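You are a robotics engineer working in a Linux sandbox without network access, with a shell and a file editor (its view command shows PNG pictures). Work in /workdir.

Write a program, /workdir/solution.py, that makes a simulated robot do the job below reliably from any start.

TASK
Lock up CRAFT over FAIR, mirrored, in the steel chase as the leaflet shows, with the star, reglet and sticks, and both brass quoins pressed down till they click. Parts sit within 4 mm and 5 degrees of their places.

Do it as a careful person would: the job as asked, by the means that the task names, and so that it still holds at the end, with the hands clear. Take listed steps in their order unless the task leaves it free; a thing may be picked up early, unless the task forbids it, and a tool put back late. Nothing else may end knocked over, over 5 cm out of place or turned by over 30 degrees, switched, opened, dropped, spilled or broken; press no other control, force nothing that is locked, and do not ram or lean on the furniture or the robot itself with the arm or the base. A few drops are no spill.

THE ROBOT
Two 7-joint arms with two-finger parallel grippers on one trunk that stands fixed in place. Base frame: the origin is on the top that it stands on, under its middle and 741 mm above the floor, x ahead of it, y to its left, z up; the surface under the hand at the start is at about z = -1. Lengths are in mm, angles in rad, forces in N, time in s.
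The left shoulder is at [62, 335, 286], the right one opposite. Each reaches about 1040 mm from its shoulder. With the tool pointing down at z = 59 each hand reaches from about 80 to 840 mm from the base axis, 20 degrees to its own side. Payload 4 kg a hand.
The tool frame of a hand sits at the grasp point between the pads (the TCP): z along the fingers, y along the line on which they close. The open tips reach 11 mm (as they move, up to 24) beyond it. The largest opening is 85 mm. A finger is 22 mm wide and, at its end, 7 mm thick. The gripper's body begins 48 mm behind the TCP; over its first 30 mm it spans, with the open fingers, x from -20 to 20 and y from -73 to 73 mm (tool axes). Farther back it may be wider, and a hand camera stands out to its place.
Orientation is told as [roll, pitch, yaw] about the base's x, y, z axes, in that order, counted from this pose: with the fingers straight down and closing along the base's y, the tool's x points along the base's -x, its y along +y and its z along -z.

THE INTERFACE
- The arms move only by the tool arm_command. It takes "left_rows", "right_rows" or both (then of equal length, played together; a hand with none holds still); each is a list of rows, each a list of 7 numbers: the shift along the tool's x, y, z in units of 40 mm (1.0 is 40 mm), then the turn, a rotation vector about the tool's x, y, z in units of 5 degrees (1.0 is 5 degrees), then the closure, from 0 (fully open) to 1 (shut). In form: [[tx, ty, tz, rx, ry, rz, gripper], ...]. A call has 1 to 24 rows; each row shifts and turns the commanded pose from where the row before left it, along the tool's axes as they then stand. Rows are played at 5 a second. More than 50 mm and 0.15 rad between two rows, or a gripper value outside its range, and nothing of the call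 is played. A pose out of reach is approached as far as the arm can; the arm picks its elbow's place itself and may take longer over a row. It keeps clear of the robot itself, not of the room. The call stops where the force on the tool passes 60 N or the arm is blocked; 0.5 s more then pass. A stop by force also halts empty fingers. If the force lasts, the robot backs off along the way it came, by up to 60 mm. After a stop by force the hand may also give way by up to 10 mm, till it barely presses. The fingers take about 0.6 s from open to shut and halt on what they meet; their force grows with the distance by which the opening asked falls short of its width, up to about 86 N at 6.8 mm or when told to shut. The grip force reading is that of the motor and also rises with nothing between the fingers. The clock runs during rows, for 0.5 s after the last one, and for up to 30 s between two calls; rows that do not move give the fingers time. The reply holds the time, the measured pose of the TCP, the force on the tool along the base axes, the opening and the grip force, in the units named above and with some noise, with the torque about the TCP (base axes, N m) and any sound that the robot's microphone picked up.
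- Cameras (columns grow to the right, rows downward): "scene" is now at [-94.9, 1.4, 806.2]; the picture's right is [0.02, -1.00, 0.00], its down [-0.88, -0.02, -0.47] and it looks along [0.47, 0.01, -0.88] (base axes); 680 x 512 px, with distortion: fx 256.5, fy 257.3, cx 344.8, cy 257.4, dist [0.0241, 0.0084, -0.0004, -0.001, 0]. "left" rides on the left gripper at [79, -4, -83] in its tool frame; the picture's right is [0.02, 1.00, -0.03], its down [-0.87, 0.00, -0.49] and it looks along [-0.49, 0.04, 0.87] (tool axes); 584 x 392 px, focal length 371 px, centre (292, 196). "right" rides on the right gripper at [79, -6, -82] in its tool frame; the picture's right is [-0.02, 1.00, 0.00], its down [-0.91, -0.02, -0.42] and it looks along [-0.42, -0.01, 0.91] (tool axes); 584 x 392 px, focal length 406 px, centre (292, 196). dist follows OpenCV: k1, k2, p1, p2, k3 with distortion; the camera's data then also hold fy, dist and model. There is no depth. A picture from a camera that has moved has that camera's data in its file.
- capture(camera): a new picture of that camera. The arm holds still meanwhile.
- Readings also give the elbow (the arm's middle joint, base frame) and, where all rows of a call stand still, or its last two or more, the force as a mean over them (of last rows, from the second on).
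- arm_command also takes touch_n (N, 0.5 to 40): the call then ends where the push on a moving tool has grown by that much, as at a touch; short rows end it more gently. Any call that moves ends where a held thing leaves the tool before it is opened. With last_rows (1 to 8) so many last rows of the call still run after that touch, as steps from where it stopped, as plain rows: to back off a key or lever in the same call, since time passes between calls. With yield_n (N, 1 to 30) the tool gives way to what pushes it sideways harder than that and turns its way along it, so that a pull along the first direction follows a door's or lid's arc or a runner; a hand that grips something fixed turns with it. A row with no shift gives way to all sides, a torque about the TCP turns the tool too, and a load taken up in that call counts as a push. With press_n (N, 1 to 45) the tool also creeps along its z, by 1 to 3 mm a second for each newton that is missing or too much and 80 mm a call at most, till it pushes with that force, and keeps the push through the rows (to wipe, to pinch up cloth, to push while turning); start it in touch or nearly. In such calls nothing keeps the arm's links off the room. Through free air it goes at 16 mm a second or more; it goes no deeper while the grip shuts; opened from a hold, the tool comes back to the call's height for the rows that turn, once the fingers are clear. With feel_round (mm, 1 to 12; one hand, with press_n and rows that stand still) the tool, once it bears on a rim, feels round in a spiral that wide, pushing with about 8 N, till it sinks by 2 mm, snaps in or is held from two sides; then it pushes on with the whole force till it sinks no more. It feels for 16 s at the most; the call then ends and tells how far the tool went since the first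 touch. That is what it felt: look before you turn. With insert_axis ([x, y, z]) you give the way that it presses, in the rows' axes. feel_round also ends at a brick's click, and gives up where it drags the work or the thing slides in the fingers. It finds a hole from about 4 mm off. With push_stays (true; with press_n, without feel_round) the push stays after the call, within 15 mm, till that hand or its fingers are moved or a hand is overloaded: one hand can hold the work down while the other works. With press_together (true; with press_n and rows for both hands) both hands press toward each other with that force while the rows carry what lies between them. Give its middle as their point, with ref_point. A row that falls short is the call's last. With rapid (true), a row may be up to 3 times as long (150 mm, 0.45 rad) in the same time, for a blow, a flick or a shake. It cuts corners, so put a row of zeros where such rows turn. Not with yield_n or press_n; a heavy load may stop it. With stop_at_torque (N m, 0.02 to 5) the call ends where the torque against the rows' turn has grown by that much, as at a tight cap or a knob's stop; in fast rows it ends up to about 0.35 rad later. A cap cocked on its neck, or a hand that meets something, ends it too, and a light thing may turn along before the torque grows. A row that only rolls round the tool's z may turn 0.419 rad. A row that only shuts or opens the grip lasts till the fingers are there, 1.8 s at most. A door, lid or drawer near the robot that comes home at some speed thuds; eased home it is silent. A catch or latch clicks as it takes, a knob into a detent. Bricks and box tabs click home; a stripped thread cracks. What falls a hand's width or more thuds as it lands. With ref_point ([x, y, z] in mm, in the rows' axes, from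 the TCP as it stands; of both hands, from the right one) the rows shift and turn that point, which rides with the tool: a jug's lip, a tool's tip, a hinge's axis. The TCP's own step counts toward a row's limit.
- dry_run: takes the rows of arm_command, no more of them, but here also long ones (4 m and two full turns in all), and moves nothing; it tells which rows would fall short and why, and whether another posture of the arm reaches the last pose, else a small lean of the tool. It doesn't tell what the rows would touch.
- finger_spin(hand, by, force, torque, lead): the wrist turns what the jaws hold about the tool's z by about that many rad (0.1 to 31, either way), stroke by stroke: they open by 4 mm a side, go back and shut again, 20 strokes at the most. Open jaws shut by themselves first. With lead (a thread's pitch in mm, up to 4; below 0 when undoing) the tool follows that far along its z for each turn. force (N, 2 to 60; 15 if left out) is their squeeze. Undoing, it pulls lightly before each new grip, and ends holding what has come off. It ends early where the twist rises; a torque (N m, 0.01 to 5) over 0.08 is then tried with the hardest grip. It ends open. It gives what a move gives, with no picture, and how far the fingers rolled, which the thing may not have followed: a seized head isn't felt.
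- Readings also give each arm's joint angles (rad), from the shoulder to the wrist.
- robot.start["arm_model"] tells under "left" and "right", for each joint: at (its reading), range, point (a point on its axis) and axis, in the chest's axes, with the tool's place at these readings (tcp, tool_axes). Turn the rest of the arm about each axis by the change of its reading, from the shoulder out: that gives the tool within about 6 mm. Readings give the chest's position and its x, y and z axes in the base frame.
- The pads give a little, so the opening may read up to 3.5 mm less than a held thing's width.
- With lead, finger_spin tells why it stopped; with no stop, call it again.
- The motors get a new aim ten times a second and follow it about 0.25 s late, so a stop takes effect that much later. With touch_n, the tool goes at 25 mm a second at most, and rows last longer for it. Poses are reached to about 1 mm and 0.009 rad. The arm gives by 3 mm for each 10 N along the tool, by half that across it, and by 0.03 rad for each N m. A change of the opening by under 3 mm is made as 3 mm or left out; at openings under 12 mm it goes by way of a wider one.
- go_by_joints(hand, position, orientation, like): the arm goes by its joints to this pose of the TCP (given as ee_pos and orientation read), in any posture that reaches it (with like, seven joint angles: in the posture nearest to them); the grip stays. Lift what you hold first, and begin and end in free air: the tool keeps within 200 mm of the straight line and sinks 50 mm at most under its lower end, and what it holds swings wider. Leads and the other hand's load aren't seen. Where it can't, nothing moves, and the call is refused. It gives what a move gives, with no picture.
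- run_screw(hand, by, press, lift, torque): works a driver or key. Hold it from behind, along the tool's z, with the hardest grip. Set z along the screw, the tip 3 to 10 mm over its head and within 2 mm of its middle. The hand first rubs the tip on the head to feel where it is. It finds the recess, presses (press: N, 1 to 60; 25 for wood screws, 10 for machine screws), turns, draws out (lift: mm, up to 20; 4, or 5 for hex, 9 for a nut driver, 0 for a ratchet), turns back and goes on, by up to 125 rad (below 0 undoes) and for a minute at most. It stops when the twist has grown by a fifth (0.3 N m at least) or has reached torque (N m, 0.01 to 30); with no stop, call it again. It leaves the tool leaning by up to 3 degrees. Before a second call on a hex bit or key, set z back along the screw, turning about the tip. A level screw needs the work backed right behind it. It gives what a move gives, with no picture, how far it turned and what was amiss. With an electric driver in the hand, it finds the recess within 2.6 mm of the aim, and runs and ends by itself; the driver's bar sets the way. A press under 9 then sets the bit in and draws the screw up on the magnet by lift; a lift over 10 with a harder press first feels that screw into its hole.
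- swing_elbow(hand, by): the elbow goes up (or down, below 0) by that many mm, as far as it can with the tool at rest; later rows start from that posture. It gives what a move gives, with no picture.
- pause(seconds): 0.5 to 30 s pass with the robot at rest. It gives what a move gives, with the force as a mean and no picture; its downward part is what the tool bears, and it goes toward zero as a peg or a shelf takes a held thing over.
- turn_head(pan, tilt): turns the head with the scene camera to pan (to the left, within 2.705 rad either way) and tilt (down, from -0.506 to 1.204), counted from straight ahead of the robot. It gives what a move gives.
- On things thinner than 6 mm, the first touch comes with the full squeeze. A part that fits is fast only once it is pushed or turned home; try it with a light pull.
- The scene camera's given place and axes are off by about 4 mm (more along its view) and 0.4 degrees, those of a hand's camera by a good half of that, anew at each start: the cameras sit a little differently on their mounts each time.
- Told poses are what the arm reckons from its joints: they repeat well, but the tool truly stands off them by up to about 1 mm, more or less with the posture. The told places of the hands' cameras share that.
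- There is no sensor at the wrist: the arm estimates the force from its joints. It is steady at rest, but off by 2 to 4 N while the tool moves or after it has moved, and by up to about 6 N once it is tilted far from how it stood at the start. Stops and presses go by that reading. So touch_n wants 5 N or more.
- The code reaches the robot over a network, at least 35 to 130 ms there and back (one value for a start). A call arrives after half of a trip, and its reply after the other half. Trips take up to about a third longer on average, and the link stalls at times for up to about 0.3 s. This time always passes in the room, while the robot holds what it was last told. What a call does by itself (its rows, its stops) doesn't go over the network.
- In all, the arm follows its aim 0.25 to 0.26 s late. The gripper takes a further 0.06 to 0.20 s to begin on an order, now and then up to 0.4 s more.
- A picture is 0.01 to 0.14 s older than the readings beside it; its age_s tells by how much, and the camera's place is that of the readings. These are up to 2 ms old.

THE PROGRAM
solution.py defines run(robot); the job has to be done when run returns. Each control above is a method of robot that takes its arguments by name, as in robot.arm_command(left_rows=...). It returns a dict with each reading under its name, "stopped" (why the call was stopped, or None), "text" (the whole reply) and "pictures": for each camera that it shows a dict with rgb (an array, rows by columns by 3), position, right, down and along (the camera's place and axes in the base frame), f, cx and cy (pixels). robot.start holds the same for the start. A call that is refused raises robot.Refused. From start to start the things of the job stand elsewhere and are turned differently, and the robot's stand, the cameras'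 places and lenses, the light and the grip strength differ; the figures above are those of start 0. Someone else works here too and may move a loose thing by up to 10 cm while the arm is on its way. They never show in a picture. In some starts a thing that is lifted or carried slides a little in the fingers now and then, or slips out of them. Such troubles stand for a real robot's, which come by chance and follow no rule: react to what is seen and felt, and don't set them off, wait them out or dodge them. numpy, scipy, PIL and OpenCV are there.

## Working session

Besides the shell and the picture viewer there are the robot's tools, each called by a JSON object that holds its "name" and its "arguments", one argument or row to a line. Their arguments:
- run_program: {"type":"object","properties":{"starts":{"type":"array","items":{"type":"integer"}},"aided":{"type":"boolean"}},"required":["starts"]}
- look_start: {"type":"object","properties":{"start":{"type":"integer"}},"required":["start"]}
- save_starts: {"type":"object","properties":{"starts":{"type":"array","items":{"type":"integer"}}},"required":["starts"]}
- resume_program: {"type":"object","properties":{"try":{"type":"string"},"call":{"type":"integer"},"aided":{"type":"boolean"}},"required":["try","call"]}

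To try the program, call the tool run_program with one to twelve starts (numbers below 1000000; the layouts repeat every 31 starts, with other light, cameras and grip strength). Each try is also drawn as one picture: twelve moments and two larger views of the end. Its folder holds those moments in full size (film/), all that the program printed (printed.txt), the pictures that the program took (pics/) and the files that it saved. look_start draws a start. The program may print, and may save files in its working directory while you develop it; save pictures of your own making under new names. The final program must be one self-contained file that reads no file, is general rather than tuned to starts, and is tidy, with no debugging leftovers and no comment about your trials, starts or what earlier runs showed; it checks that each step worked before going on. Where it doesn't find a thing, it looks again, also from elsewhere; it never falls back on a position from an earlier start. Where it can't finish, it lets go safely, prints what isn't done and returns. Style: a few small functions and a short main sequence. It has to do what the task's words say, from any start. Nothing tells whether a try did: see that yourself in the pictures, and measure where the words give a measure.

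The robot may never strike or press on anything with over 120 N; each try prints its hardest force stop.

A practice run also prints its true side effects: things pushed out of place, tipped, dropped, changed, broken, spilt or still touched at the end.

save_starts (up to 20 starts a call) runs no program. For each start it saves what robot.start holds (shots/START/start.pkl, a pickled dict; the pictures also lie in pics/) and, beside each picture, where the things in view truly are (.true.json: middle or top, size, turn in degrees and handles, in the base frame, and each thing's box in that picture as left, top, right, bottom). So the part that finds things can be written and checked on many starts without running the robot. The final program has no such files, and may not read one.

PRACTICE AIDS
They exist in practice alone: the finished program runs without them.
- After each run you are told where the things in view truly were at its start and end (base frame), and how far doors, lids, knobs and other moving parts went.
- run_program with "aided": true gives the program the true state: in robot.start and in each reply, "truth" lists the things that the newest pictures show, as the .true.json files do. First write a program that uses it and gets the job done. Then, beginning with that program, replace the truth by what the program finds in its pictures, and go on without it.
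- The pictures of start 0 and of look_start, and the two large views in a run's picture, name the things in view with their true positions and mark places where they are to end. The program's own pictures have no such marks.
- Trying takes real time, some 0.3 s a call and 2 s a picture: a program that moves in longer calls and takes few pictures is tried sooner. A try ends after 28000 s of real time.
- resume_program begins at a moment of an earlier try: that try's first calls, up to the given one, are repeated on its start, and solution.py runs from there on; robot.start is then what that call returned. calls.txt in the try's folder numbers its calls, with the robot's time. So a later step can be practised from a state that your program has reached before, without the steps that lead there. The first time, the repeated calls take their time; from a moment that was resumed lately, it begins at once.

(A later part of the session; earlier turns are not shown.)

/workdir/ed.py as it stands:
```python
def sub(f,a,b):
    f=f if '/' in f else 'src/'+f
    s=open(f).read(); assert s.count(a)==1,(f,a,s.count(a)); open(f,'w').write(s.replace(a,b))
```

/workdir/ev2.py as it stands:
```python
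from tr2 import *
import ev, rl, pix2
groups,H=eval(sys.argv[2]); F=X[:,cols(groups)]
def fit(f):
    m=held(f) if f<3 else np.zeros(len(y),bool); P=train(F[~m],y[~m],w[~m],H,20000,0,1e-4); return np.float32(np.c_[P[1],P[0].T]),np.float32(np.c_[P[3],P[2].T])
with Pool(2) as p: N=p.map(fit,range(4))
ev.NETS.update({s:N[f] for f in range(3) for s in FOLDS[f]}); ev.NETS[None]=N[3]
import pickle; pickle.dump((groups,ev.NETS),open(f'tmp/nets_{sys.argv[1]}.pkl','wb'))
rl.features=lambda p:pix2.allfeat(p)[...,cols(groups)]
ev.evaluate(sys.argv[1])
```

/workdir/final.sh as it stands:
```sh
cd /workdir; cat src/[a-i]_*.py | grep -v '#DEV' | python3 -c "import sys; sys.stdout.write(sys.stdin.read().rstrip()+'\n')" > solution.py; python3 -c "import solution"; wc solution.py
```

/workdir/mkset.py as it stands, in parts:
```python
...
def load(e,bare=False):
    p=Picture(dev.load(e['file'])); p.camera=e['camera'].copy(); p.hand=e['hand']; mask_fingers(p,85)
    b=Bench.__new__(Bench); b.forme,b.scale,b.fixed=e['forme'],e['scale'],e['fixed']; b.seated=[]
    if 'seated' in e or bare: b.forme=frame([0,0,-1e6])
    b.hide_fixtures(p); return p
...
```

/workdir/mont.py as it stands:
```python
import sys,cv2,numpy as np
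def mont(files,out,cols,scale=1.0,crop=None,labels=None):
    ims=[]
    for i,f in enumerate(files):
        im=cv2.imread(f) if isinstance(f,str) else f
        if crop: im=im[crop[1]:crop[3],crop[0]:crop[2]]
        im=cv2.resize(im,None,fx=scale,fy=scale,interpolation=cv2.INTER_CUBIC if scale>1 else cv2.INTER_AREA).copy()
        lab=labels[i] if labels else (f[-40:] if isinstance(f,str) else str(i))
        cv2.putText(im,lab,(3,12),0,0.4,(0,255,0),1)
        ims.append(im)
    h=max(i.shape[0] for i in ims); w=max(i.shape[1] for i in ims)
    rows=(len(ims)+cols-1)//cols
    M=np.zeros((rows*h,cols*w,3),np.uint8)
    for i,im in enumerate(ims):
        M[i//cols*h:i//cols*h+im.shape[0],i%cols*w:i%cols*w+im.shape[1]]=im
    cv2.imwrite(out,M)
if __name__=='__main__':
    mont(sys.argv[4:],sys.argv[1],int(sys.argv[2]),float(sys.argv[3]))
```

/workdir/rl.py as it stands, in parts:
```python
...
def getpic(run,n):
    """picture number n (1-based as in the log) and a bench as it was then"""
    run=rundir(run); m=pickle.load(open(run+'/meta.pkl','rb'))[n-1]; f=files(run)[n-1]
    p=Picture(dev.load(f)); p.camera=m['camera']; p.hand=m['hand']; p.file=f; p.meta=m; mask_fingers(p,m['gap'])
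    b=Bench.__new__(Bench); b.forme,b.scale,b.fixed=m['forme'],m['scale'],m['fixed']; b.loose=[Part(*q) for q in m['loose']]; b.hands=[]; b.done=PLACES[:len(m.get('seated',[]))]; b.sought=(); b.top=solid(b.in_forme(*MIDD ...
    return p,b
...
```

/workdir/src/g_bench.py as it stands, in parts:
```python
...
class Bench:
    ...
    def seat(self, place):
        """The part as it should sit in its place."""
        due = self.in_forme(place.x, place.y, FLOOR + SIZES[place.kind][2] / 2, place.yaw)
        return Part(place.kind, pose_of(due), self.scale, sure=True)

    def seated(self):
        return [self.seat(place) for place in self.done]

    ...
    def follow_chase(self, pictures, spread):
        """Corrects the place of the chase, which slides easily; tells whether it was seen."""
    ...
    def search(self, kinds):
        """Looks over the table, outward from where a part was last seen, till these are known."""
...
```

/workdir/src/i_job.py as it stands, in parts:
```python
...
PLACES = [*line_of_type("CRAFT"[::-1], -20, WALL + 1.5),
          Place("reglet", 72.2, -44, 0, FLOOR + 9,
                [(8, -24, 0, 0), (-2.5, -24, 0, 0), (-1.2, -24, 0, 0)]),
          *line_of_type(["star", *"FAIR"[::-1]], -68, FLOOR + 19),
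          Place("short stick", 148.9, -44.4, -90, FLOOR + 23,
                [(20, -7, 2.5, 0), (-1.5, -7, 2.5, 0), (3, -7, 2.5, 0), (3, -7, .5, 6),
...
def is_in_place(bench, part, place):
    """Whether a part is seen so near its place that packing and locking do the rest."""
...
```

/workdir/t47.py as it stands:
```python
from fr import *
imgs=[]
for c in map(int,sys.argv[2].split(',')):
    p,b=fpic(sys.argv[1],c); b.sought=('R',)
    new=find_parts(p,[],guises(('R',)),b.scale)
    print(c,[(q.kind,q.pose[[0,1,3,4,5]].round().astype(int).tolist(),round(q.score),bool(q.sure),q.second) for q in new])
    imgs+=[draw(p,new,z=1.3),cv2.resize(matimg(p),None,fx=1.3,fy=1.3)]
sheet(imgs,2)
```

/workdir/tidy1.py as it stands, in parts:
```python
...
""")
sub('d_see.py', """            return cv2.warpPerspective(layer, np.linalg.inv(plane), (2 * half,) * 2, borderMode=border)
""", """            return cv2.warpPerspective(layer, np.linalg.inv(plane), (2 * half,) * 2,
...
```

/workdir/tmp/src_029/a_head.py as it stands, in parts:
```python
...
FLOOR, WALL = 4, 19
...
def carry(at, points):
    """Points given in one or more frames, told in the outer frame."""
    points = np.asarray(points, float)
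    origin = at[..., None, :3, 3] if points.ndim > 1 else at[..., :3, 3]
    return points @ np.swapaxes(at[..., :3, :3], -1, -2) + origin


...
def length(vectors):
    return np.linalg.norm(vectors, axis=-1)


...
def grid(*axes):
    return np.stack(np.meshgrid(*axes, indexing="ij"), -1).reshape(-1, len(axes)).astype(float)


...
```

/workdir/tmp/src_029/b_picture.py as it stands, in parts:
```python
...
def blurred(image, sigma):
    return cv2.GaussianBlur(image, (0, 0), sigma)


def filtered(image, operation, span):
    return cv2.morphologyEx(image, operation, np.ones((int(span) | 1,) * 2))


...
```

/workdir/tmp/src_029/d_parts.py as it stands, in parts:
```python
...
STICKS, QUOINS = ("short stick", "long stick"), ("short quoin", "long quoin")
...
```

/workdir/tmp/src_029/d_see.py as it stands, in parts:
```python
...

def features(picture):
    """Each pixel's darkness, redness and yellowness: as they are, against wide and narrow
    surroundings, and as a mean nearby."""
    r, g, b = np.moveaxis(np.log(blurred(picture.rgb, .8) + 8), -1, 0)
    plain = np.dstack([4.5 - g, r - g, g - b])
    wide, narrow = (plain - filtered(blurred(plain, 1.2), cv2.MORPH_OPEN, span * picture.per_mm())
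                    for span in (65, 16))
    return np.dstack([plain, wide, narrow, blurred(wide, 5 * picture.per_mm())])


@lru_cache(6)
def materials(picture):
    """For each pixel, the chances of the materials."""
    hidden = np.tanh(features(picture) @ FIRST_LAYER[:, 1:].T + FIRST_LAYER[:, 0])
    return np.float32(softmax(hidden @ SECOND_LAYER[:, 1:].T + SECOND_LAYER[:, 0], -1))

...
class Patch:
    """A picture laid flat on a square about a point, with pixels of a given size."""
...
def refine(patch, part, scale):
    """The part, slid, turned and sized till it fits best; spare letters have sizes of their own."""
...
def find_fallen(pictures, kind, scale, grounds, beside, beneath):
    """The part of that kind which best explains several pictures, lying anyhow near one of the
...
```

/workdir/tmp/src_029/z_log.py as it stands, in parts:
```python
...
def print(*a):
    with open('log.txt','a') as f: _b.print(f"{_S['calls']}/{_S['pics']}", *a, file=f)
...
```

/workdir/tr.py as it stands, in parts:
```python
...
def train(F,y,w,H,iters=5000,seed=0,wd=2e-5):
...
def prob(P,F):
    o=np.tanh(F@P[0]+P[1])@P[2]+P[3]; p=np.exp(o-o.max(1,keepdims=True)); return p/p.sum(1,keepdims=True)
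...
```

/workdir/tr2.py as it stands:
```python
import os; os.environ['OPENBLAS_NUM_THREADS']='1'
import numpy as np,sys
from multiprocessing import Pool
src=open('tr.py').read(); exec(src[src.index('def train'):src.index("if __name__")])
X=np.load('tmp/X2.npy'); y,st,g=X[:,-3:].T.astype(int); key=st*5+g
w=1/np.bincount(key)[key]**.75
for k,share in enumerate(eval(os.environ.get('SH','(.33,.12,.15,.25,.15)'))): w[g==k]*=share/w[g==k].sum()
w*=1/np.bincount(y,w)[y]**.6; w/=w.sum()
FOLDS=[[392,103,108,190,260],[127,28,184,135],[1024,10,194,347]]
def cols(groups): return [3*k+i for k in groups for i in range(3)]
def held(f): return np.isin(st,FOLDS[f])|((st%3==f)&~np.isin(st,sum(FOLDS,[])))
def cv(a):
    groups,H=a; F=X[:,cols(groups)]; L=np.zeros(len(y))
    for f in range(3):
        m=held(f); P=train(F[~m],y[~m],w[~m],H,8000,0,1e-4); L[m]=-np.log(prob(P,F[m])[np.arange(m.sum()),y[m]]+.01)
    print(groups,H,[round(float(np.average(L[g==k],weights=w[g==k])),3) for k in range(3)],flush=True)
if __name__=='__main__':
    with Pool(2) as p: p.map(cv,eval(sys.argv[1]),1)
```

View /tmp/m.png

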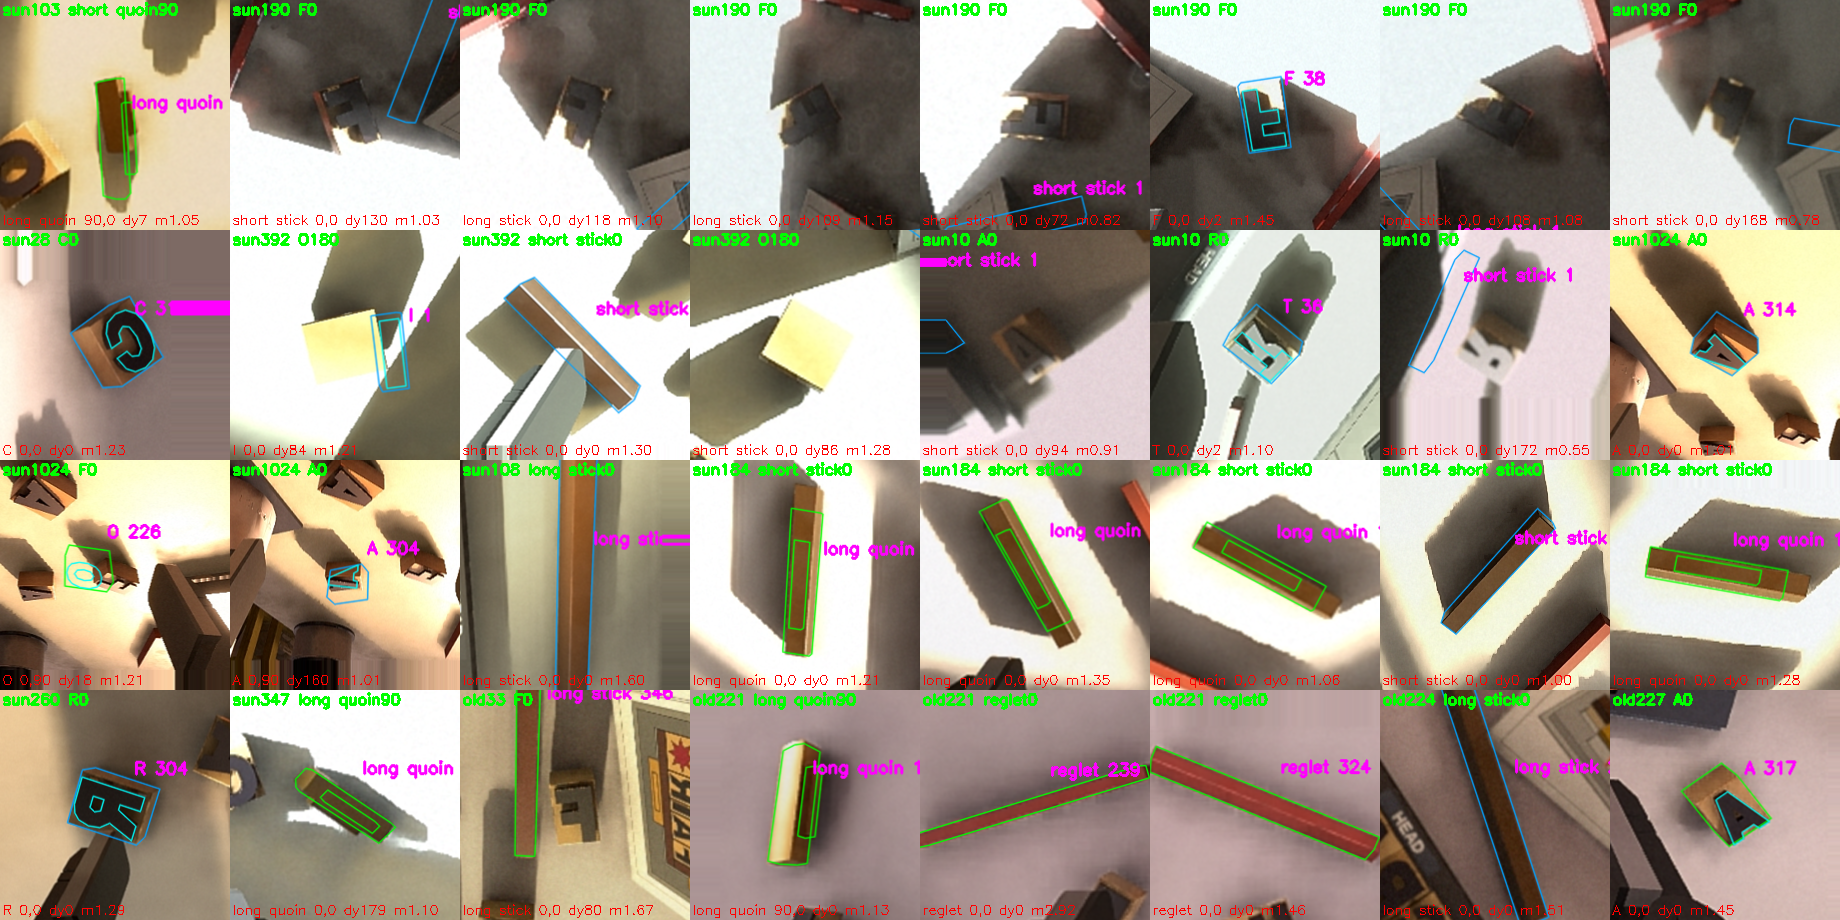

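```bash
cd /workdir && python3 ev2.py b "[0,1,2,3,5,6,8,9,10],40"; python3 ev2.py c "[0,1,2,3,4,5,6,9,10],32"
```

```text
b sun need  364 nomark 0 wrong 8 wrong&sure 0 unsure 27 off [0.96 1.84 3.08] yaw [0.5 1.  1.5] marg [1.17 1.42]
b sun spare 56 nomark 0 wrong 1 wrong&sure 0 unsure 9
b old need  241 nomark 0 wrong 5 wrong&sure 5 unsure 1 off [1.06 2.18 4.22] yaw [0.5  1.   1.65] marg [1.16 1.45]
b old spare 19 nomark 0 wrong 0 wrong&sure 0 unsure 0
275
Still running in the background as job /tmp/bash_jobs.1000/08494a70a315 (pid 12935).
```

```bash
cd /workdir && tail -5 /tmp/bash_jobs.1000/08494a70a315/stdout; python3 - <<'E'
import pickle
for t in 'bc':
    print([(x['start'],x['kind'],x['q'][0],round(x['q'][3])) for x in pickle.load(open(f'tmp/R_{t}.pkl','rb')) if not x['right']])
E
```

```text
c sun need  364 nomark 0 wrong 14 wrong&sure 2 unsure 28 off [0.98 1.91 3.09] yaw [0.5 1.  1.5] marg [1.13 1.38]
c sun spare 56 nomark 0 wrong 2 wrong&sure 0 unsure 7
c old need  241 nomark 0 wrong 5 wrong&sure 5 unsure 1 off [1.02 2.3  4.22] yaw [0.5  1.   1.65] marg [1.17 1.45]
c old spare 19 nomark 0 wrong 0 wrong&sure 0 unsure 0
267
[(190, 'F', 'short stick', 0), (190, 'F', 'long stick', 1), (190, 'F', 'long stick', 2), (10, 'A', 'S', 43), (10, 'O', 'I', 65), (10, 'R', 'I', 39), (10, 'R', 'I', 8), (10, 'long stick', 'long stick', 280), (1024, 'F', 'star', 130), (33, 'F', 'long stick', 349), (221, 'long quoin', 'long quoin', 169), (221, 'reglet', 'reglet', 240), (221, 'reglet', 'reglet', 325), (227, 'A', 'A', 320)]
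[(103, 'long quoin', 'long quoin', 201), (190, 'F', 'T', 9), (190, 'F', 'long stick', 1), (190, 'F', 'long stick', 1), (190, 'F', 'short stick', 1), (190, 'F', 'long stick', 2), (10, 'A', 'S', 37), (10, 'O', 'I', 49), (10, 'R', 'T', 41), (10, 'R', 'short stick', 1), (1024, 'A', 'R', 274), (1024, 'O', 'I', 11), (184, 'short stick', 'long quoin', 153), (347, 'long quoin', 'O', 80), (347, 'long quoin', 'S', 82), (347, 'long quoin', 'long quoin', 87), (33, 'F', 'long stick', 336), (221, 'long quoin', 'long quoin', 140), (221, 'reglet', 'reglet', 240), (221, 'reglet', 'reglet', 320), (227, 'A', 'A', 325)]
```

```bash
cd /workdir && cp -r src tmp/src_030 && cat > tr3.py <<'E'
from tr2 import *
import textwrap
F=X[:,cols([0,1,2,5,6,8,3,9,10])]
def loss(P):
    L=-np.log(prob(P,F)[np.arange(len(y)),y]+.01); return [round(float(np.average(L,weights=w)),4)]+[round(float(np.average(L[g==k],weights=w[g==k])),3) for k in range(5)]
def fit(seed):
    P=train(F,y,w,40,40000,seed,1e-4); Q=[np.round(p,1) for p in P]; print(loss(P),loss(Q),flush=True); return loss(Q)[0],Q
with Pool(2) as p: P=min(p.map(fit,range(6)),key=lambda r:r[0])[1]
txt=lambda W,b:textwrap.fill(' '.join(map(str,np.round(np.c_[b,W.T]*10).astype(int).ravel())),100,initial_indent='    ',subsequent_indent='    ',break_on_hyphens=False)
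open('src/d_q_net.py','w').write(f'''# The weights of a small net that tells from a pixel's features whether it shows ground, wood,
# ink, red, brown or brass; each unit's row begins with its bias.
FIRST_LAYER = np.float32("""
{txt(P[0],P[1])}
    """.split()).reshape(40, -1) / 10
SECOND_LAYER = np.float32("""
{txt(P[2],P[3])}
    """.split()).reshape(6, -1) / 10


''')
E
python3 tr3.py; wc src/d_q_net.py; python3 - <<'E'
from ed import sub
s=open('src/d_see.py').read(); a=s.index('def features'); b=s.index('@lru_cache(6)')
sub('d_see.py',s[a:b],'''def features(picture):
    """Each pixel's darkness, redness and yellowness: as they are, against the extremes and the
    mean of their surroundings, and by how much they vary nearby."""
    r, g, b = np.moveaxis(np.log(blurred(picture.rgb, .8) + 8), -1, 0)
    plain, per_mm = np.dstack([4.5 - g, r - g, g - b]), picture.per_mm()
    extremes = ((cv2.MORPH_OPEN, 65), (cv2.MORPH_OPEN, 16), (cv2.MORPH_DILATE, 16),
                (cv2.MORPH_CLOSE, 24), (cv2.MORPH_ERODE, 16))
    contrasts = [plain - filtered(blurred(plain, 1.2), operation, span * per_mm)
                 for operation, span in extremes]
    unrest = 4 * blurred(np.abs(plain - blurred(plain, 2 * per_mm)), 4 * per_mm)
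    return np.dstack([plain, *contrasts, blurred(contrasts[0], 5 * per_mm),
                      plain - blurred(plain, 20 * per_mm), unrest])


''')
E
sh final.sh; python3 lint.py; python3 t47.py 030_start392 423,435,447
```

```text
[0.0602, 0.026, 0.015, 0.083, 0.095, 0.113] [0.0619, 0.027, 0.016, 0.085, 0.098, 0.115]
[0.0602, 0.026, 0.015, 0.083, 0.095, 0.113] [0.0609, 0.028, 0.016, 0.083, 0.096, 0.113]
[0.0603, 0.027, 0.016, 0.081, 0.097, 0.111] [0.0621, 0.027, 0.017, 0.083, 0.101, 0.113]
[0.0596, 0.027, 0.014, 0.081, 0.095, 0.11] [0.0604, 0.027, 0.015, 0.082, 0.096, 0.11]
[0.0601, 0.027, 0.015, 0.083, 0.094, 0.113] [0.0606, 0.027, 0.016, 0.083, 0.095, 0.113]
[0.0605, 0.027, 0.016, 0.082, 0.096, 0.112] [0.0611, 0.028, 0.017, 0.082, 0.098, 0.112]
  54 1411 4819 src/d_q_net.py
 1659 11007 80938 solution.py
attrs never read set()
long [] triple blank False
['            print(f"A step has failed: {trouble}.")', '        print("The forme is locked up: both quoins have clicked.")', '        print(f"Not done, since {trouble}. Not in place: {missing}.")']
[(22, 'set_in'), (23, '__init__'), (23, 'find_parts'), (23, 'search'), (24, 'calibrate'), (24, 'fit_chase'), (25, 'locate'), (32, 'route')]
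423 [('A', [176, 241, -1, 0, 0], 412, True, 289), ('R', [368, 246, 281, 0, 0], 272, True, 231), ('R', [496, 144, 127, 180, 0], 111, True, 104), ('long stick', [394, 355, 6, 0, 0], 236, False, 233), ('long stick', [132, 94, 74, 0, 0], 221, False, 220)]
435 [('R', [363, 245, 282, 0, 0], 264, False, 207), ('long stick', [148, 185, 78, 0, 0], 90, False, 89), ('R', [484, 144, 123, 0, 90], 67, False, 38)]
447 [('A', [172, 242, -1, 0, 0], 360, False, 249), ('R', [364, 246, 281, 0, 0], 241, True, 208), ('long stick', [-49, 475, 84, 0, 0], 154, False, 152), ('short stick', [433, 359, 6, 0, 0], 111, False, 110)]
```

```bash
cd /workdir && python3 ev.py fin; python3 off.py 2>&1 | tail -30 | cut -c1-220
```

```text
fin sun need  364 nomark 0 wrong 7 wrong&sure 0 unsure 22 off [1.01 1.8  2.56] yaw [0.5  1.   1.99] marg [1.16 1.41]
fin sun spare 56 nomark 0 wrong 1 wrong&sure 1 unsure 1
fin old need  241 nomark 0 wrong 6 wrong&sure 5 unsure 2 off [1.04 2.3  4.22] yaw [0.5  1.   1.65] marg [1.17 1.44]
fin old spare 19 nomark 0 wrong 0 wrong&sure 0 unsure 0
230
1 8s short quoin:rr, long quoin:(40)Hr
2 13s T:(39)r, A:r, F:r, short quoin:r, long quoin:Hr
3 8s R:(37)r, short quoin:r, long quoin:Hr
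4 11s reglet:r, R:(26)r, short quoin:rr, long quoin:(40)Hr
5 8s R:r, I:(26), short quoin:r, long quoin:Hr
6 9s R:(38)r, long stick:[skew25 [888, 69, 25, 117, 0, 60]]r, short quoin:r, long quoin:(42)Hr
7 10s T:(25), A:(25), R:(45)r, A:(25), short stick:(37), short quoin:(25)r, long quoin:Hr
8 5s A:?, long stick:x, short quoin:r, long quoin:Hr
9 10s R:(43)r(23), F:(43)r, short quoin:r, long quoin:Hr
10 7s short quoin:rr, long quoin:Hr
11 10s R:(39)r, reglet:(26)r, R:?, short quoin:r, long quoin:Hr
12 15s star:(36)r, I:(26)r(26), short quoin:rrr, long quoin:(36)Hr
13 10s star:(37)r, R:(39)r, short quoin:r, long quoin:Hr
14 5s R:(25), R:(25), A:x, short quoin:r, long quoin:Hr
15 8s R:(46)r, short quoin:(46)r, long quoin:(24)Hr
16 10s F:r, C:x(43)r, F:?, short quoin:(43)r(23), long quoin:Hr
17 5s reglet:x, short stick:?, short quoin:r, long quoin:Hr
18 15s R:(44)r, reglet:r, R:r, short stick:(24)r, short quoin:r
19 10s A:r, A:r, short quoin:r, long quoin:Hr
20 11s F:r, I:r, short quoin:r, long quoin:Hr
21 7s A:(23)r, short quoin:r, long quoin:(39)Hr
22 6s short stick:(38)r, short quoin:r(23), long quoin:Hr
23 11s F:r, I:(38)r, A:?, short quoin:r, long quoin:Hr
24 10s T:r, short quoin:r, long quoin:Hr
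25 13s R:(39)r, F:(37), short quoin:rrr, long quoin:Hr
26 6s I:x(41), short quoin:r, long quoin:Hr
27 11s reglet:(26), R:(26)r, F:?, short stick:(25), short quoin:rr, long quoin:Hr
28 8s R:(40)r, short quoin:r, long quoin:Hr
29 9s short stick:(24)r, short quoin:r(24), long quoin:rHr
30 8s A:(37)r, short stick:(25), short quoin:r, long quoin:Hr
```

```bash
cd /workdir; python3 - <<'E'
import pickle
print([(x['start'],x['kind'],x['q'][0],x['q'][1][4:].round().tolist(),round(x['q'][3]),x['sure']) for x in pickle.load(open(f'tmp/R_fin.pkl','rb')) if not x['right']])
E
grep -l find_fallen *.py; grep -H -A1 ' fallen' runs/02[0-9]*/log.txt | grep CHECK | cut -c1-150
```

```text
[(103, 'long quoin', 'long quoin', [0.0, 0.0], 210, False), (127, 'long stick', 'long stick', [90.0, 0.0], 323, False), (190, 'F', 'short stick', [0.0, 0.0], 1, False), (10, 'A', 'S', [90.0, 0.0], 61, False), (10, 'O', 'C', [0.0, 0.0], 99, True), (10, 'R', 'R', [0.0, 0.0], 97, False), (10, 'R', 'S', [0.0, 90.0], 12, False), (10, 'long stick', 'long stick', [90.0, 0.0], 282, False), (33, 'F', 'long stick', [0.0, 0.0], 359, True), (221, 'long quoin', 'long quoin', [90.0, 0.0], 143, True), (221, 'reglet', 'reglet', [0.0, 0.0], 240, True), (221, 'reglet', 'reglet', [0.0, 0.0], 324, True), (224, 'long quoin', 'long quoin', [0.0, 0.0], 352, False), (227, 'A', 'A', [0.0, 0.0], 323, True)]
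solution.py
tidy1.py
runs/023_start282/log.txt-146/31    CHECK F [  49.89   60.75   -1.86  -96.07    0.   -180.  ] 101
runs/023_start291/log.txt-603/96    CHECK long quoin [-130.61  -55.49  155.51  153.38    0.      0.  ] 0
runs/023_start306/log.txt-386/67    CHECK I [ 132.1   -37.57   -5.   -131.72    0.      0.  ] 93
runs/023_start306/log.txt-424/76    CHECK I [ 146.4   -19.45   -4.49 -146.65    0.     -3.  ] 57
runs/023_start306/log.txt-601/105    CHECK short quoin [-48.91  33.66   7.5   89.31   0.   -10.15] -4
runs/024_start282/log.txt-315/57    CHECK R [-118.62  -67.92   25.69  -50.24   50.25  -60.96] 13
runs/024_start291/log.txt-277/53    CHECK star [ 197.69 -109.53    4.67   -3.67   12.     78.  ] 1
runs/026_start329/log.txt-544/91    CHECK short quoin [-75.17 224.55   8.29  -2.64   0.   -81.18] -14
```

```bash
cd /workdir && cat > t49.py <<'E'
import os; os.environ['OPENBLAS_NUM_THREADS']='1'
from rl import *
import rl; rl.print=lambda *a:None
sys.path.insert(0,'tmp'); import solution_030 as old
from multiprocessing import Pool
C=[];F=[]
for run in sorted(glob.glob('runs/01[5-9]_*')+glob.glob('runs/02*')):
    if not os.path.exists(run+'/meta.pkl'): continue
    prev=''
    for l in open(run+'/log.txt'):
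        m=re.search(r'/(\d+) +CHECK ([a-zA-Z ]+) \[',l)
        if m: (F if ' fallen' in prev else C).append(('/workdir/'+run,int(m[1]),m[2]))
        prev=l
def chk(j):
    p,b=getpic(j[0],j[1]); pl=PLACES[len(b.done)]
    if pl.kind!=j[2] or pl.kind in STICKS+QUOINS: return None
    b.follow_chase([p],3); due=b.seat(pl); out=[]
    for M in(old,rl):
        q=M.refine(M.Patch(p,due.pose[:3],.6),due,b.scale); out.append([q.score,length(q.pose[:2]-due.pose[:2]),abs(q.pose[3]-due.pose[3]),is_in_place(b,q,pl)])
    nx=PLACES[len(b.done)+1]; due=b.seat(nx)
    for M,o in zip((old,rl),out):
        q=M.refine(M.Patch(p,due.pose[:3],.6),due,b.scale); o.append(q.score if nx.kind not in STICKS else -99)
    return out
def fall(j):
    ps=[getpic(j[0],n) for n in range(j[1]-5,j[1]+1)]; b=ps[-1][1]; ps=[p for p,_ in ps]; b.follow_chase(ps,3)
    grounds=carry(b.forme,grid(range(-20,200,42),range(-140,40,42),(FLOOR,WALL+2))*b.scale); s=f'{j[0][-12:]} {j[1]} {j[2]}'
    for M in(old,rl):
        q=M.find_fallen(ps,j[2],b.scale,grounds,b.loose,b.seated()); s+=f' | {q.pose.round().astype(int).tolist()} {q.score:.0f}'
    print(s,flush=True)
from builtins import print
cv2.setNumThreads(1); print(len(C),len(F))
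with Pool(2) as pool:
    R=np.array([r for r in pool.map(chk,C[::2],4) if r],float)
    for k in(0,1): print('score',np.percentile(R[:,k,0],[0,2,10,50]),'off',np.percentile(R[:,k,1],[50,90,99]),'ok',R[:,k,3].sum(),len(R),'empty',np.percentile(R[:,k,4],[50,98,100]),flush=True)
    pool.map(fall,F[-20:],1)
E
timeout 570 python3 t49.py
```

```text
312 38
score [ 93.94 109.14 145.68 221.34] off [0.85 2.16 5.11] ok 138.0 139 empty [ 46.49 172.7  184.31]
score [104.24 125.15 170.85 247.64] off [0.85 2.16 5.11] ok 138.0 139 empty [ 97.97 206.57 235.82]
019_start254 91 A | [328, -124, 32, -47, 60, -35] -15 | [328, -124, 37, -25, 64, -53] -11
019_start254 66 star | [328, -124, 61, -172, -12, 63] -14 | [613, 128, 84, 82, 50, 51] 1
019_start257 91 F | [329, 77, 13, -95, 3, 12] -2 | [372, 23, 13, -93, 3, 9] -25
019_start260 96 short stick | [250, -134, 21, 173, 24, 0] 86 | [250, -136, 18, 173, 27, 0] 100
019_start260 103 short stick | [250, -133, 22, 173, 21, 5] 78 | [250, -135, 20, 173, 24, 3] 92
019_start260 110 short stick | [249, -133, 23, 173, 21, 1] 65 | [250, -135, 20, 174, 27, -3] 103
019_start260 117 short stick | [251, -133, 22, 173, 21, 0] 58 | [251, -135, 21, 173, 30, 0] 98
019_start260 124 short stick | [250, -133, 22, 173, 24, 1] 42 | [251, -135, 22, 174, 36, 0] 74
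019_start276 82 I | [321, 32, 13, 87, 0, 0] 80 | [321, 32, 13, 87, 0, 0] 96
019_start276 89 I | [321, 32, 14, 87, 0, 0] 77 | [320, 32, 13, 86, 0, 0] 97
019_start276 102 I | [320, 28, 13, 96, 0, 0] 65 | [320, 28, 13, 96, 0, 0] 94
019_start276 109 I | [321, 28, 13, 98, -6, 3] 81 | [320, 29, 13, 97, 0, 0] 115
023_start282 31 F | [425, -80, 12, 174, 0, -180] 101 | [425, -80, 12, -4, 0, 180] 68
023_start291 96 long quoin | [153, 91, 168, 57, 0, 0] 0 | [333, -222, 21, 134, 6, -75] 0
023_start306 67 I | [290, -90, 8, 138, 0, 0] 93 | [290, -90, 9, 138, 0, 0] 114
023_start306 105 short quoin | [302, -10, 19, 89, 0, -10] -4 | [300, 96, 6, 90, 6, -5] -7
023_start306 76 I | [308, -104, 8, 123, 0, -3] 57 | [309, -104, 10, 124, 0, 0] 73
```

```bash
cd /workdir && sed -e 's/o.append(q.score if nx.kind not in STICKS else -99)/o.append(q.score if nx.kind not in STICKS and is_in_place(b,replace(q,score=99),nx) else -99)/' -e '/pool.map(fall/d' -e 's/\[50,98,100\]/[50,95,98,100]/' t49.py > t50.py && timeout 500 python3 t50.py; sh final.sh
```

```text
312 38
score [ 93.94 109.14 145.68 221.34] off [0.85 2.16 5.11] ok 138.0 139 empty [-99.   -34.01 -24.07 -16.65]
score [104.24 125.15 170.85 247.64] off [0.85 2.16 5.11] ok 138.0 139 empty [-99.   -99.   -42.27 -23.33]
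 1659 11007 80938 solution.py
```

{"name": "run_program", "arguments": {
  "starts": [390,392,1024,1020]
}}

```text
start 390: the program ran to its end; ended at 1097 s after 682 calls; force stops 0; side effects: none; picture: runs/037_start390/film.png
truly, at the start (base frame, mm): letter c type block middle [635.0, -279.0, 7.0], turned 132.0 degrees; letter r type block middle [274.0, 376.0, 7.0], turned 72.0 degrees; letter a type block middle [553.0, -297.0, 7.0], turned 175.0 degrees; letter f type block middle [294.0, -272.0, 7.0], turned -83.0 degrees; letter t type block middle [399.0, 327.0, 7.0], turned 108.0 degrees; letter f type block middle [175.0, 279.0, 7.0], turned 82.0 degrees; letter a type block middle [241.0, 186.0, 7.0], turned -12.0 degrees; letter i type block middle [413.0, 145.0, 7.0], turned -179.0 degrees; letter r type block middle [602.0, -158.0, 7.0], turned -177.0 degrees; star type block middle [240.0, -223.0, 7.0], turned -87.0 degrees; thin red reglet middle [231.0, 426.0, 4.0], turned 11.0 degrees; short spacing stick middle [233.0, -398.0, 4.0], turned -171.0 degrees; long spacing stick middle [457.0, 23.0, 4.0], turned -92.0 degrees; short quoin middle [194.0, 119.0, 4.0], turned 152.0 degrees; long quoin middle [514.0, -196.0, 6.0], turned 85.0 degrees; poster leaflet middle [596.0, 100.0, 127.0], turned -89.0 degrees
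truly, at the end (base frame, mm): letter c type block middle [373.0, -40.0, 11.0], turned -84.0 degrees; letter r type block middle [370.0, -11.0, 11.0], turned -84.0 degrees; letter a type block middle [323.0, -18.0, 11.0], turned -84.0 degrees; letter f type block middle [326.0, -46.0, 11.0], turned -84.0 degrees; letter t type block middle [361.0, 74.0, 11.0], turned -84.0 degrees; letter f type block middle [364.0, 49.0, 11.0], turned -84.0 degrees; letter a type block middle [367.0, 20.0, 11.0], turned -84.0 degrees; letter i type block middle [321.0, 5.0, 11.0], turned 96.0 degrees; letter r type block middle [318.0, 28.0, 11.0], turned -84.0 degrees; star type block middle [315.0, 62.0, 11.0], turned -84.0 degrees; thin red reglet middle [344.0, 14.0, 7.0], turned -84.0 degrees; short spacing stick middle [351.0, -63.0, 7.0], turned -174.0 degrees; long spacing stick middle [294.0, 2.0, 7.0], turned -84.0 degrees; short quoin middle [352.0, -78.0, 10.0], turned 96.0 degrees; long quoin middle [279.0, 7.0, 10.0], turned 96.0 degrees; letter s type block middle [467.0, -290.0, 18.0], turned -73.0 degrees
A step has failed: the R is not between the fingers.
The forme is locked up: both quoins have clicked.

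start 392: the program ran to its end; ended at 1122 s after 635 calls; force stops 0; side effects: none; picture: runs/037_start392/film.png
truly, at the start (base frame, mm): letter c type block middle [284.0, -305.0, 3.0], turned 91.0 degrees; letter r type block middle [365.0, 241.0, 3.0], turned -78.0 degrees; letter a type block middle [439.0, 232.0, 3.0], turned 22.0 degrees; letter f type block middle [506.0, -495.0, 3.0], turned -91.0 degrees; letter t type block middle [267.0, 60.0, 3.0], turned -14.0 degrees; letter f type block middle [258.0, -377.0, 3.0], turned -19.0 degrees; letter a type block middle [173.0, 238.0, 3.0], turned -1.0 degrees; letter i type block middle [247.0, -443.0, 3.0], turned -34.0 degrees; letter r type block middle [205.0, -330.0, 3.0], turned -159.0 degrees; star type block middle [227.0, 336.0, 3.0], turned -3.0 degrees; thin red reglet middle [411.0, -202.0, -1.0], turned 93.0 degrees; short spacing stick middle [431.0, 356.0, -1.0], turned -174.0 degrees; long spacing stick middle [130.0, 91.0, -1.0], turned 75.0 degrees; short quoin middle [71.0, -231.0, -1.0], turned -86.0 degrees; long quoin middle [340.0, -482.0, -1.0], turned -65.0 degrees; letter o type block middle [489.0, 137.0, 3.0], turned -54.0 degrees
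truly, at the end (base frame, mm): letter c type block middle [329.0, -171.0, 7.0], turned -96.0 degrees; letter r type block middle [284.0, -84.0, 7.0], turned -96.0 degrees; letter a type block middle [336.0, -104.0, 7.0], turned -96.0 degrees; letter f type block middle [275.0, -167.0, 7.0], turned -96.0 degrees; letter t type block middle [343.0, -43.0, 7.0], turned -96.0 degrees; letter f type block middle [340.0, -72.0, 7.0], turned -96.0 degrees; letter a type block middle [279.0, -135.0, 7.0], turned -96.0 degrees; letter i type block middle [281.0, -109.0, 7.0], turned 84.0 degrees; letter r type block middle [332.0, -139.0, 7.0], turned -96.0 degrees; star type block middle [289.0, -45.0, 7.0], turned -6.0 degrees; thin red reglet middle [309.0, -106.0, 4.0], turned 84.0 degrees; short spacing stick middle [299.0, -192.0, 4.0], turned 174.0 degrees; long spacing stick middle [251.0, -107.0, 4.0], turned 84.0 degrees; short quoin middle [297.0, -208.0, 7.0], turned -96.0 degrees; long quoin middle [237.0, -98.0, 7.0], turned 84.0 degrees; letter s type block middle [390.0, -349.0, 14.0], turned -114.0 degrees
A step has failed: the F has left the fingers.
A step has failed: the star has left the fingers.
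The forme is locked up: both quoins have clicked.

start 1024: the program ran to its end; ended at 859 s after 531 calls; force stops 0; side effects: none; picture: runs/037_start1024/film.png
truly, at the start (base frame, mm): letter c type block middle [321.0, -340.0, 7.0], turned -10.0 degrees; letter r type block middle [564.0, 378.0, 7.0], turned -42.0 degrees; letter a type block middle [186.0, 327.0, 7.0], turned -148.0 degrees; letter f type block middle [213.0, 189.0, 7.0], turned -139.0 degrees; letter t type block middle [523.0, -305.0, 7.0], turned 37.0 degrees; letter f type block middle [398.0, -344.0, 7.0], turned 63.0 degrees; letter a type block middle [123.0, 192.0, 7.0], turned -106.0 degrees; letter i type block middle [436.0, -143.0, 7.0], turned 81.0 degrees; letter r type block middle [444.0, 203.0, 7.0], turned -96.0 degrees; star type block middle [318.0, -224.0, 7.0], turned -99.0 degrees; thin red reglet middle [216.0, -51.0, 4.0], turned 72.0 degrees; short spacing stick middle [316.0, 470.0, 4.0], turned -129.0 degrees; long spacing stick middle [349.0, 271.0, 4.0], turned 85.0 degrees; short quoin middle [551.0, -239.0, 4.0], turned -26.0 degrees; long quoin middle [213.0, -274.0, 4.0], turned 26.0 degrees; poster leaflet middle [632.0, 46.0, 136.0], turned -90.0 degrees
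truly, at the end (base frame, mm): letter c type block middle [375.0, -3.0, 11.0], turned -90.0 degrees; letter r type block middle [327.0, 72.0, 11.0], turned -90.0 degrees; letter a type block middle [327.0, 25.0, 11.0], turned -90.0 degrees; letter f type block middle [376.0, 88.0, 11.0], turned -90.0 degrees; letter t type block middle [376.0, 114.0, 11.0], turned -90.0 degrees; letter f type block middle [327.0, -4.0, 11.0], turned -90.0 degrees; letter a type block middle [376.0, 59.0, 11.0], turned -90.0 degrees; letter i type block middle [327.0, 49.0, 11.0], turned 90.0 degrees; letter r type block middle [375.0, 27.0, 11.0], turned -90.0 degrees; star type block middle [327.0, 108.0, 11.0], turned -90.0 degrees; thin red reglet middle [351.0, 55.0, 8.0], turned 90.0 degrees; short spacing stick middle [350.0, -24.0, 8.0], turned 179.0 degrees; long spacing stick middle [299.0, 48.0, 8.0], turned 90.0 degrees; short quoin middle [350.0, -39.0, 11.0], turned -90.0 degrees; long quoin middle [285.0, 55.0, 11.0], turned -90.0 degrees; letter o type block middle [469.0, 312.0, 13.0], turned 45.0 degrees
The forme is locked up: both quoins have clicked.

start 1020: the program ran to its end; ended at 1007 s after 599 calls; force stops 0; side effects: none; picture: runs/037_start1020/film.png
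truly, at the start (base frame, mm): letter c type block middle [542.0, -213.0, 7.0], turned -5.0 degrees; letter r type block middle [139.0, 271.0, 7.0], turned -170.0 degrees; letter a type block middle [407.0, 188.0, 7.0], turned -38.0 degrees; letter f type block middle [206.0, 158.0, 7.0], turned 146.0 degrees; letter t type block middle [97.0, -160.0, 7.0], turned 63.0 degrees; letter f type block middle [328.0, -112.0, 7.0], turned -86.0 degrees; letter a type block middle [245.0, -202.0, 7.0], turned 58.0 degrees; letter i type block middle [408.0, 402.0, 7.0], turned -65.0 degrees; letter r type block middle [450.0, -283.0, 7.0], turned 169.0 degrees; star type block middle [372.0, 467.0, 7.0], turned 76.0 degrees; thin red reglet middle [269.0, 338.0, 4.0], turned -8.0 degrees; short spacing stick middle [283.0, 263.0, 4.0], turned -54.0 degrees; long spacing stick middle [446.0, 14.0, 4.0], turned -79.0 degrees; short quoin middle [325.0, -380.0, 4.0], turned 174.0 degrees; long quoin middle [441.0, -363.0, 4.0], turned 21.0 degrees; letter s type block middle [413.0, -169.0, 8.0], turned -70.0 degrees
truly, at the end (base frame, mm): letter c type block middle [373.0, -12.0, 11.0], turned -87.0 degrees; letter r type block middle [321.0, 60.0, 11.0], turned -87.0 degrees; letter a type block middle [370.0, 49.0, 11.0], turned -87.0 degrees; letter f type block middle [369.0, 79.0, 11.0], turned -87.0 degrees; letter t type block middle [368.0, 105.0, 11.0], turned -87.0 degrees; letter f type block middle [325.0, -16.0, 11.0], turned -87.0 degrees; letter a type block middle [323.0, 13.0, 11.0], turned -87.0 degrees; letter i type block middle [322.0, 37.0, 11.0], turned -87.0 degrees; letter r type block middle [372.0, 17.0, 11.0], turned -87.0 degrees;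 star type block middle [320.0, 96.0, 11.0], turned 3.0 degrees; thin red reglet middle [346.0, 44.0, 8.0], turned 93.0 degrees; short spacing stick middle [349.0, -35.0, 8.0], turned 3.0 degrees; long spacing stick middle [295.0, 35.0, 8.0], turned -88.0 degrees; short quoin middle [350.0, -50.0, 11.0], turned 92.0 degrees; long quoin middle [280.0, 41.0, 11.0], turned -87.0 degrees; letter o type block middle [373.0, 262.0, 8.0], turned -126.0 degrees
A step has failed: the A is not between the fingers.
The forme is locked up: both quoins have clicked.
```

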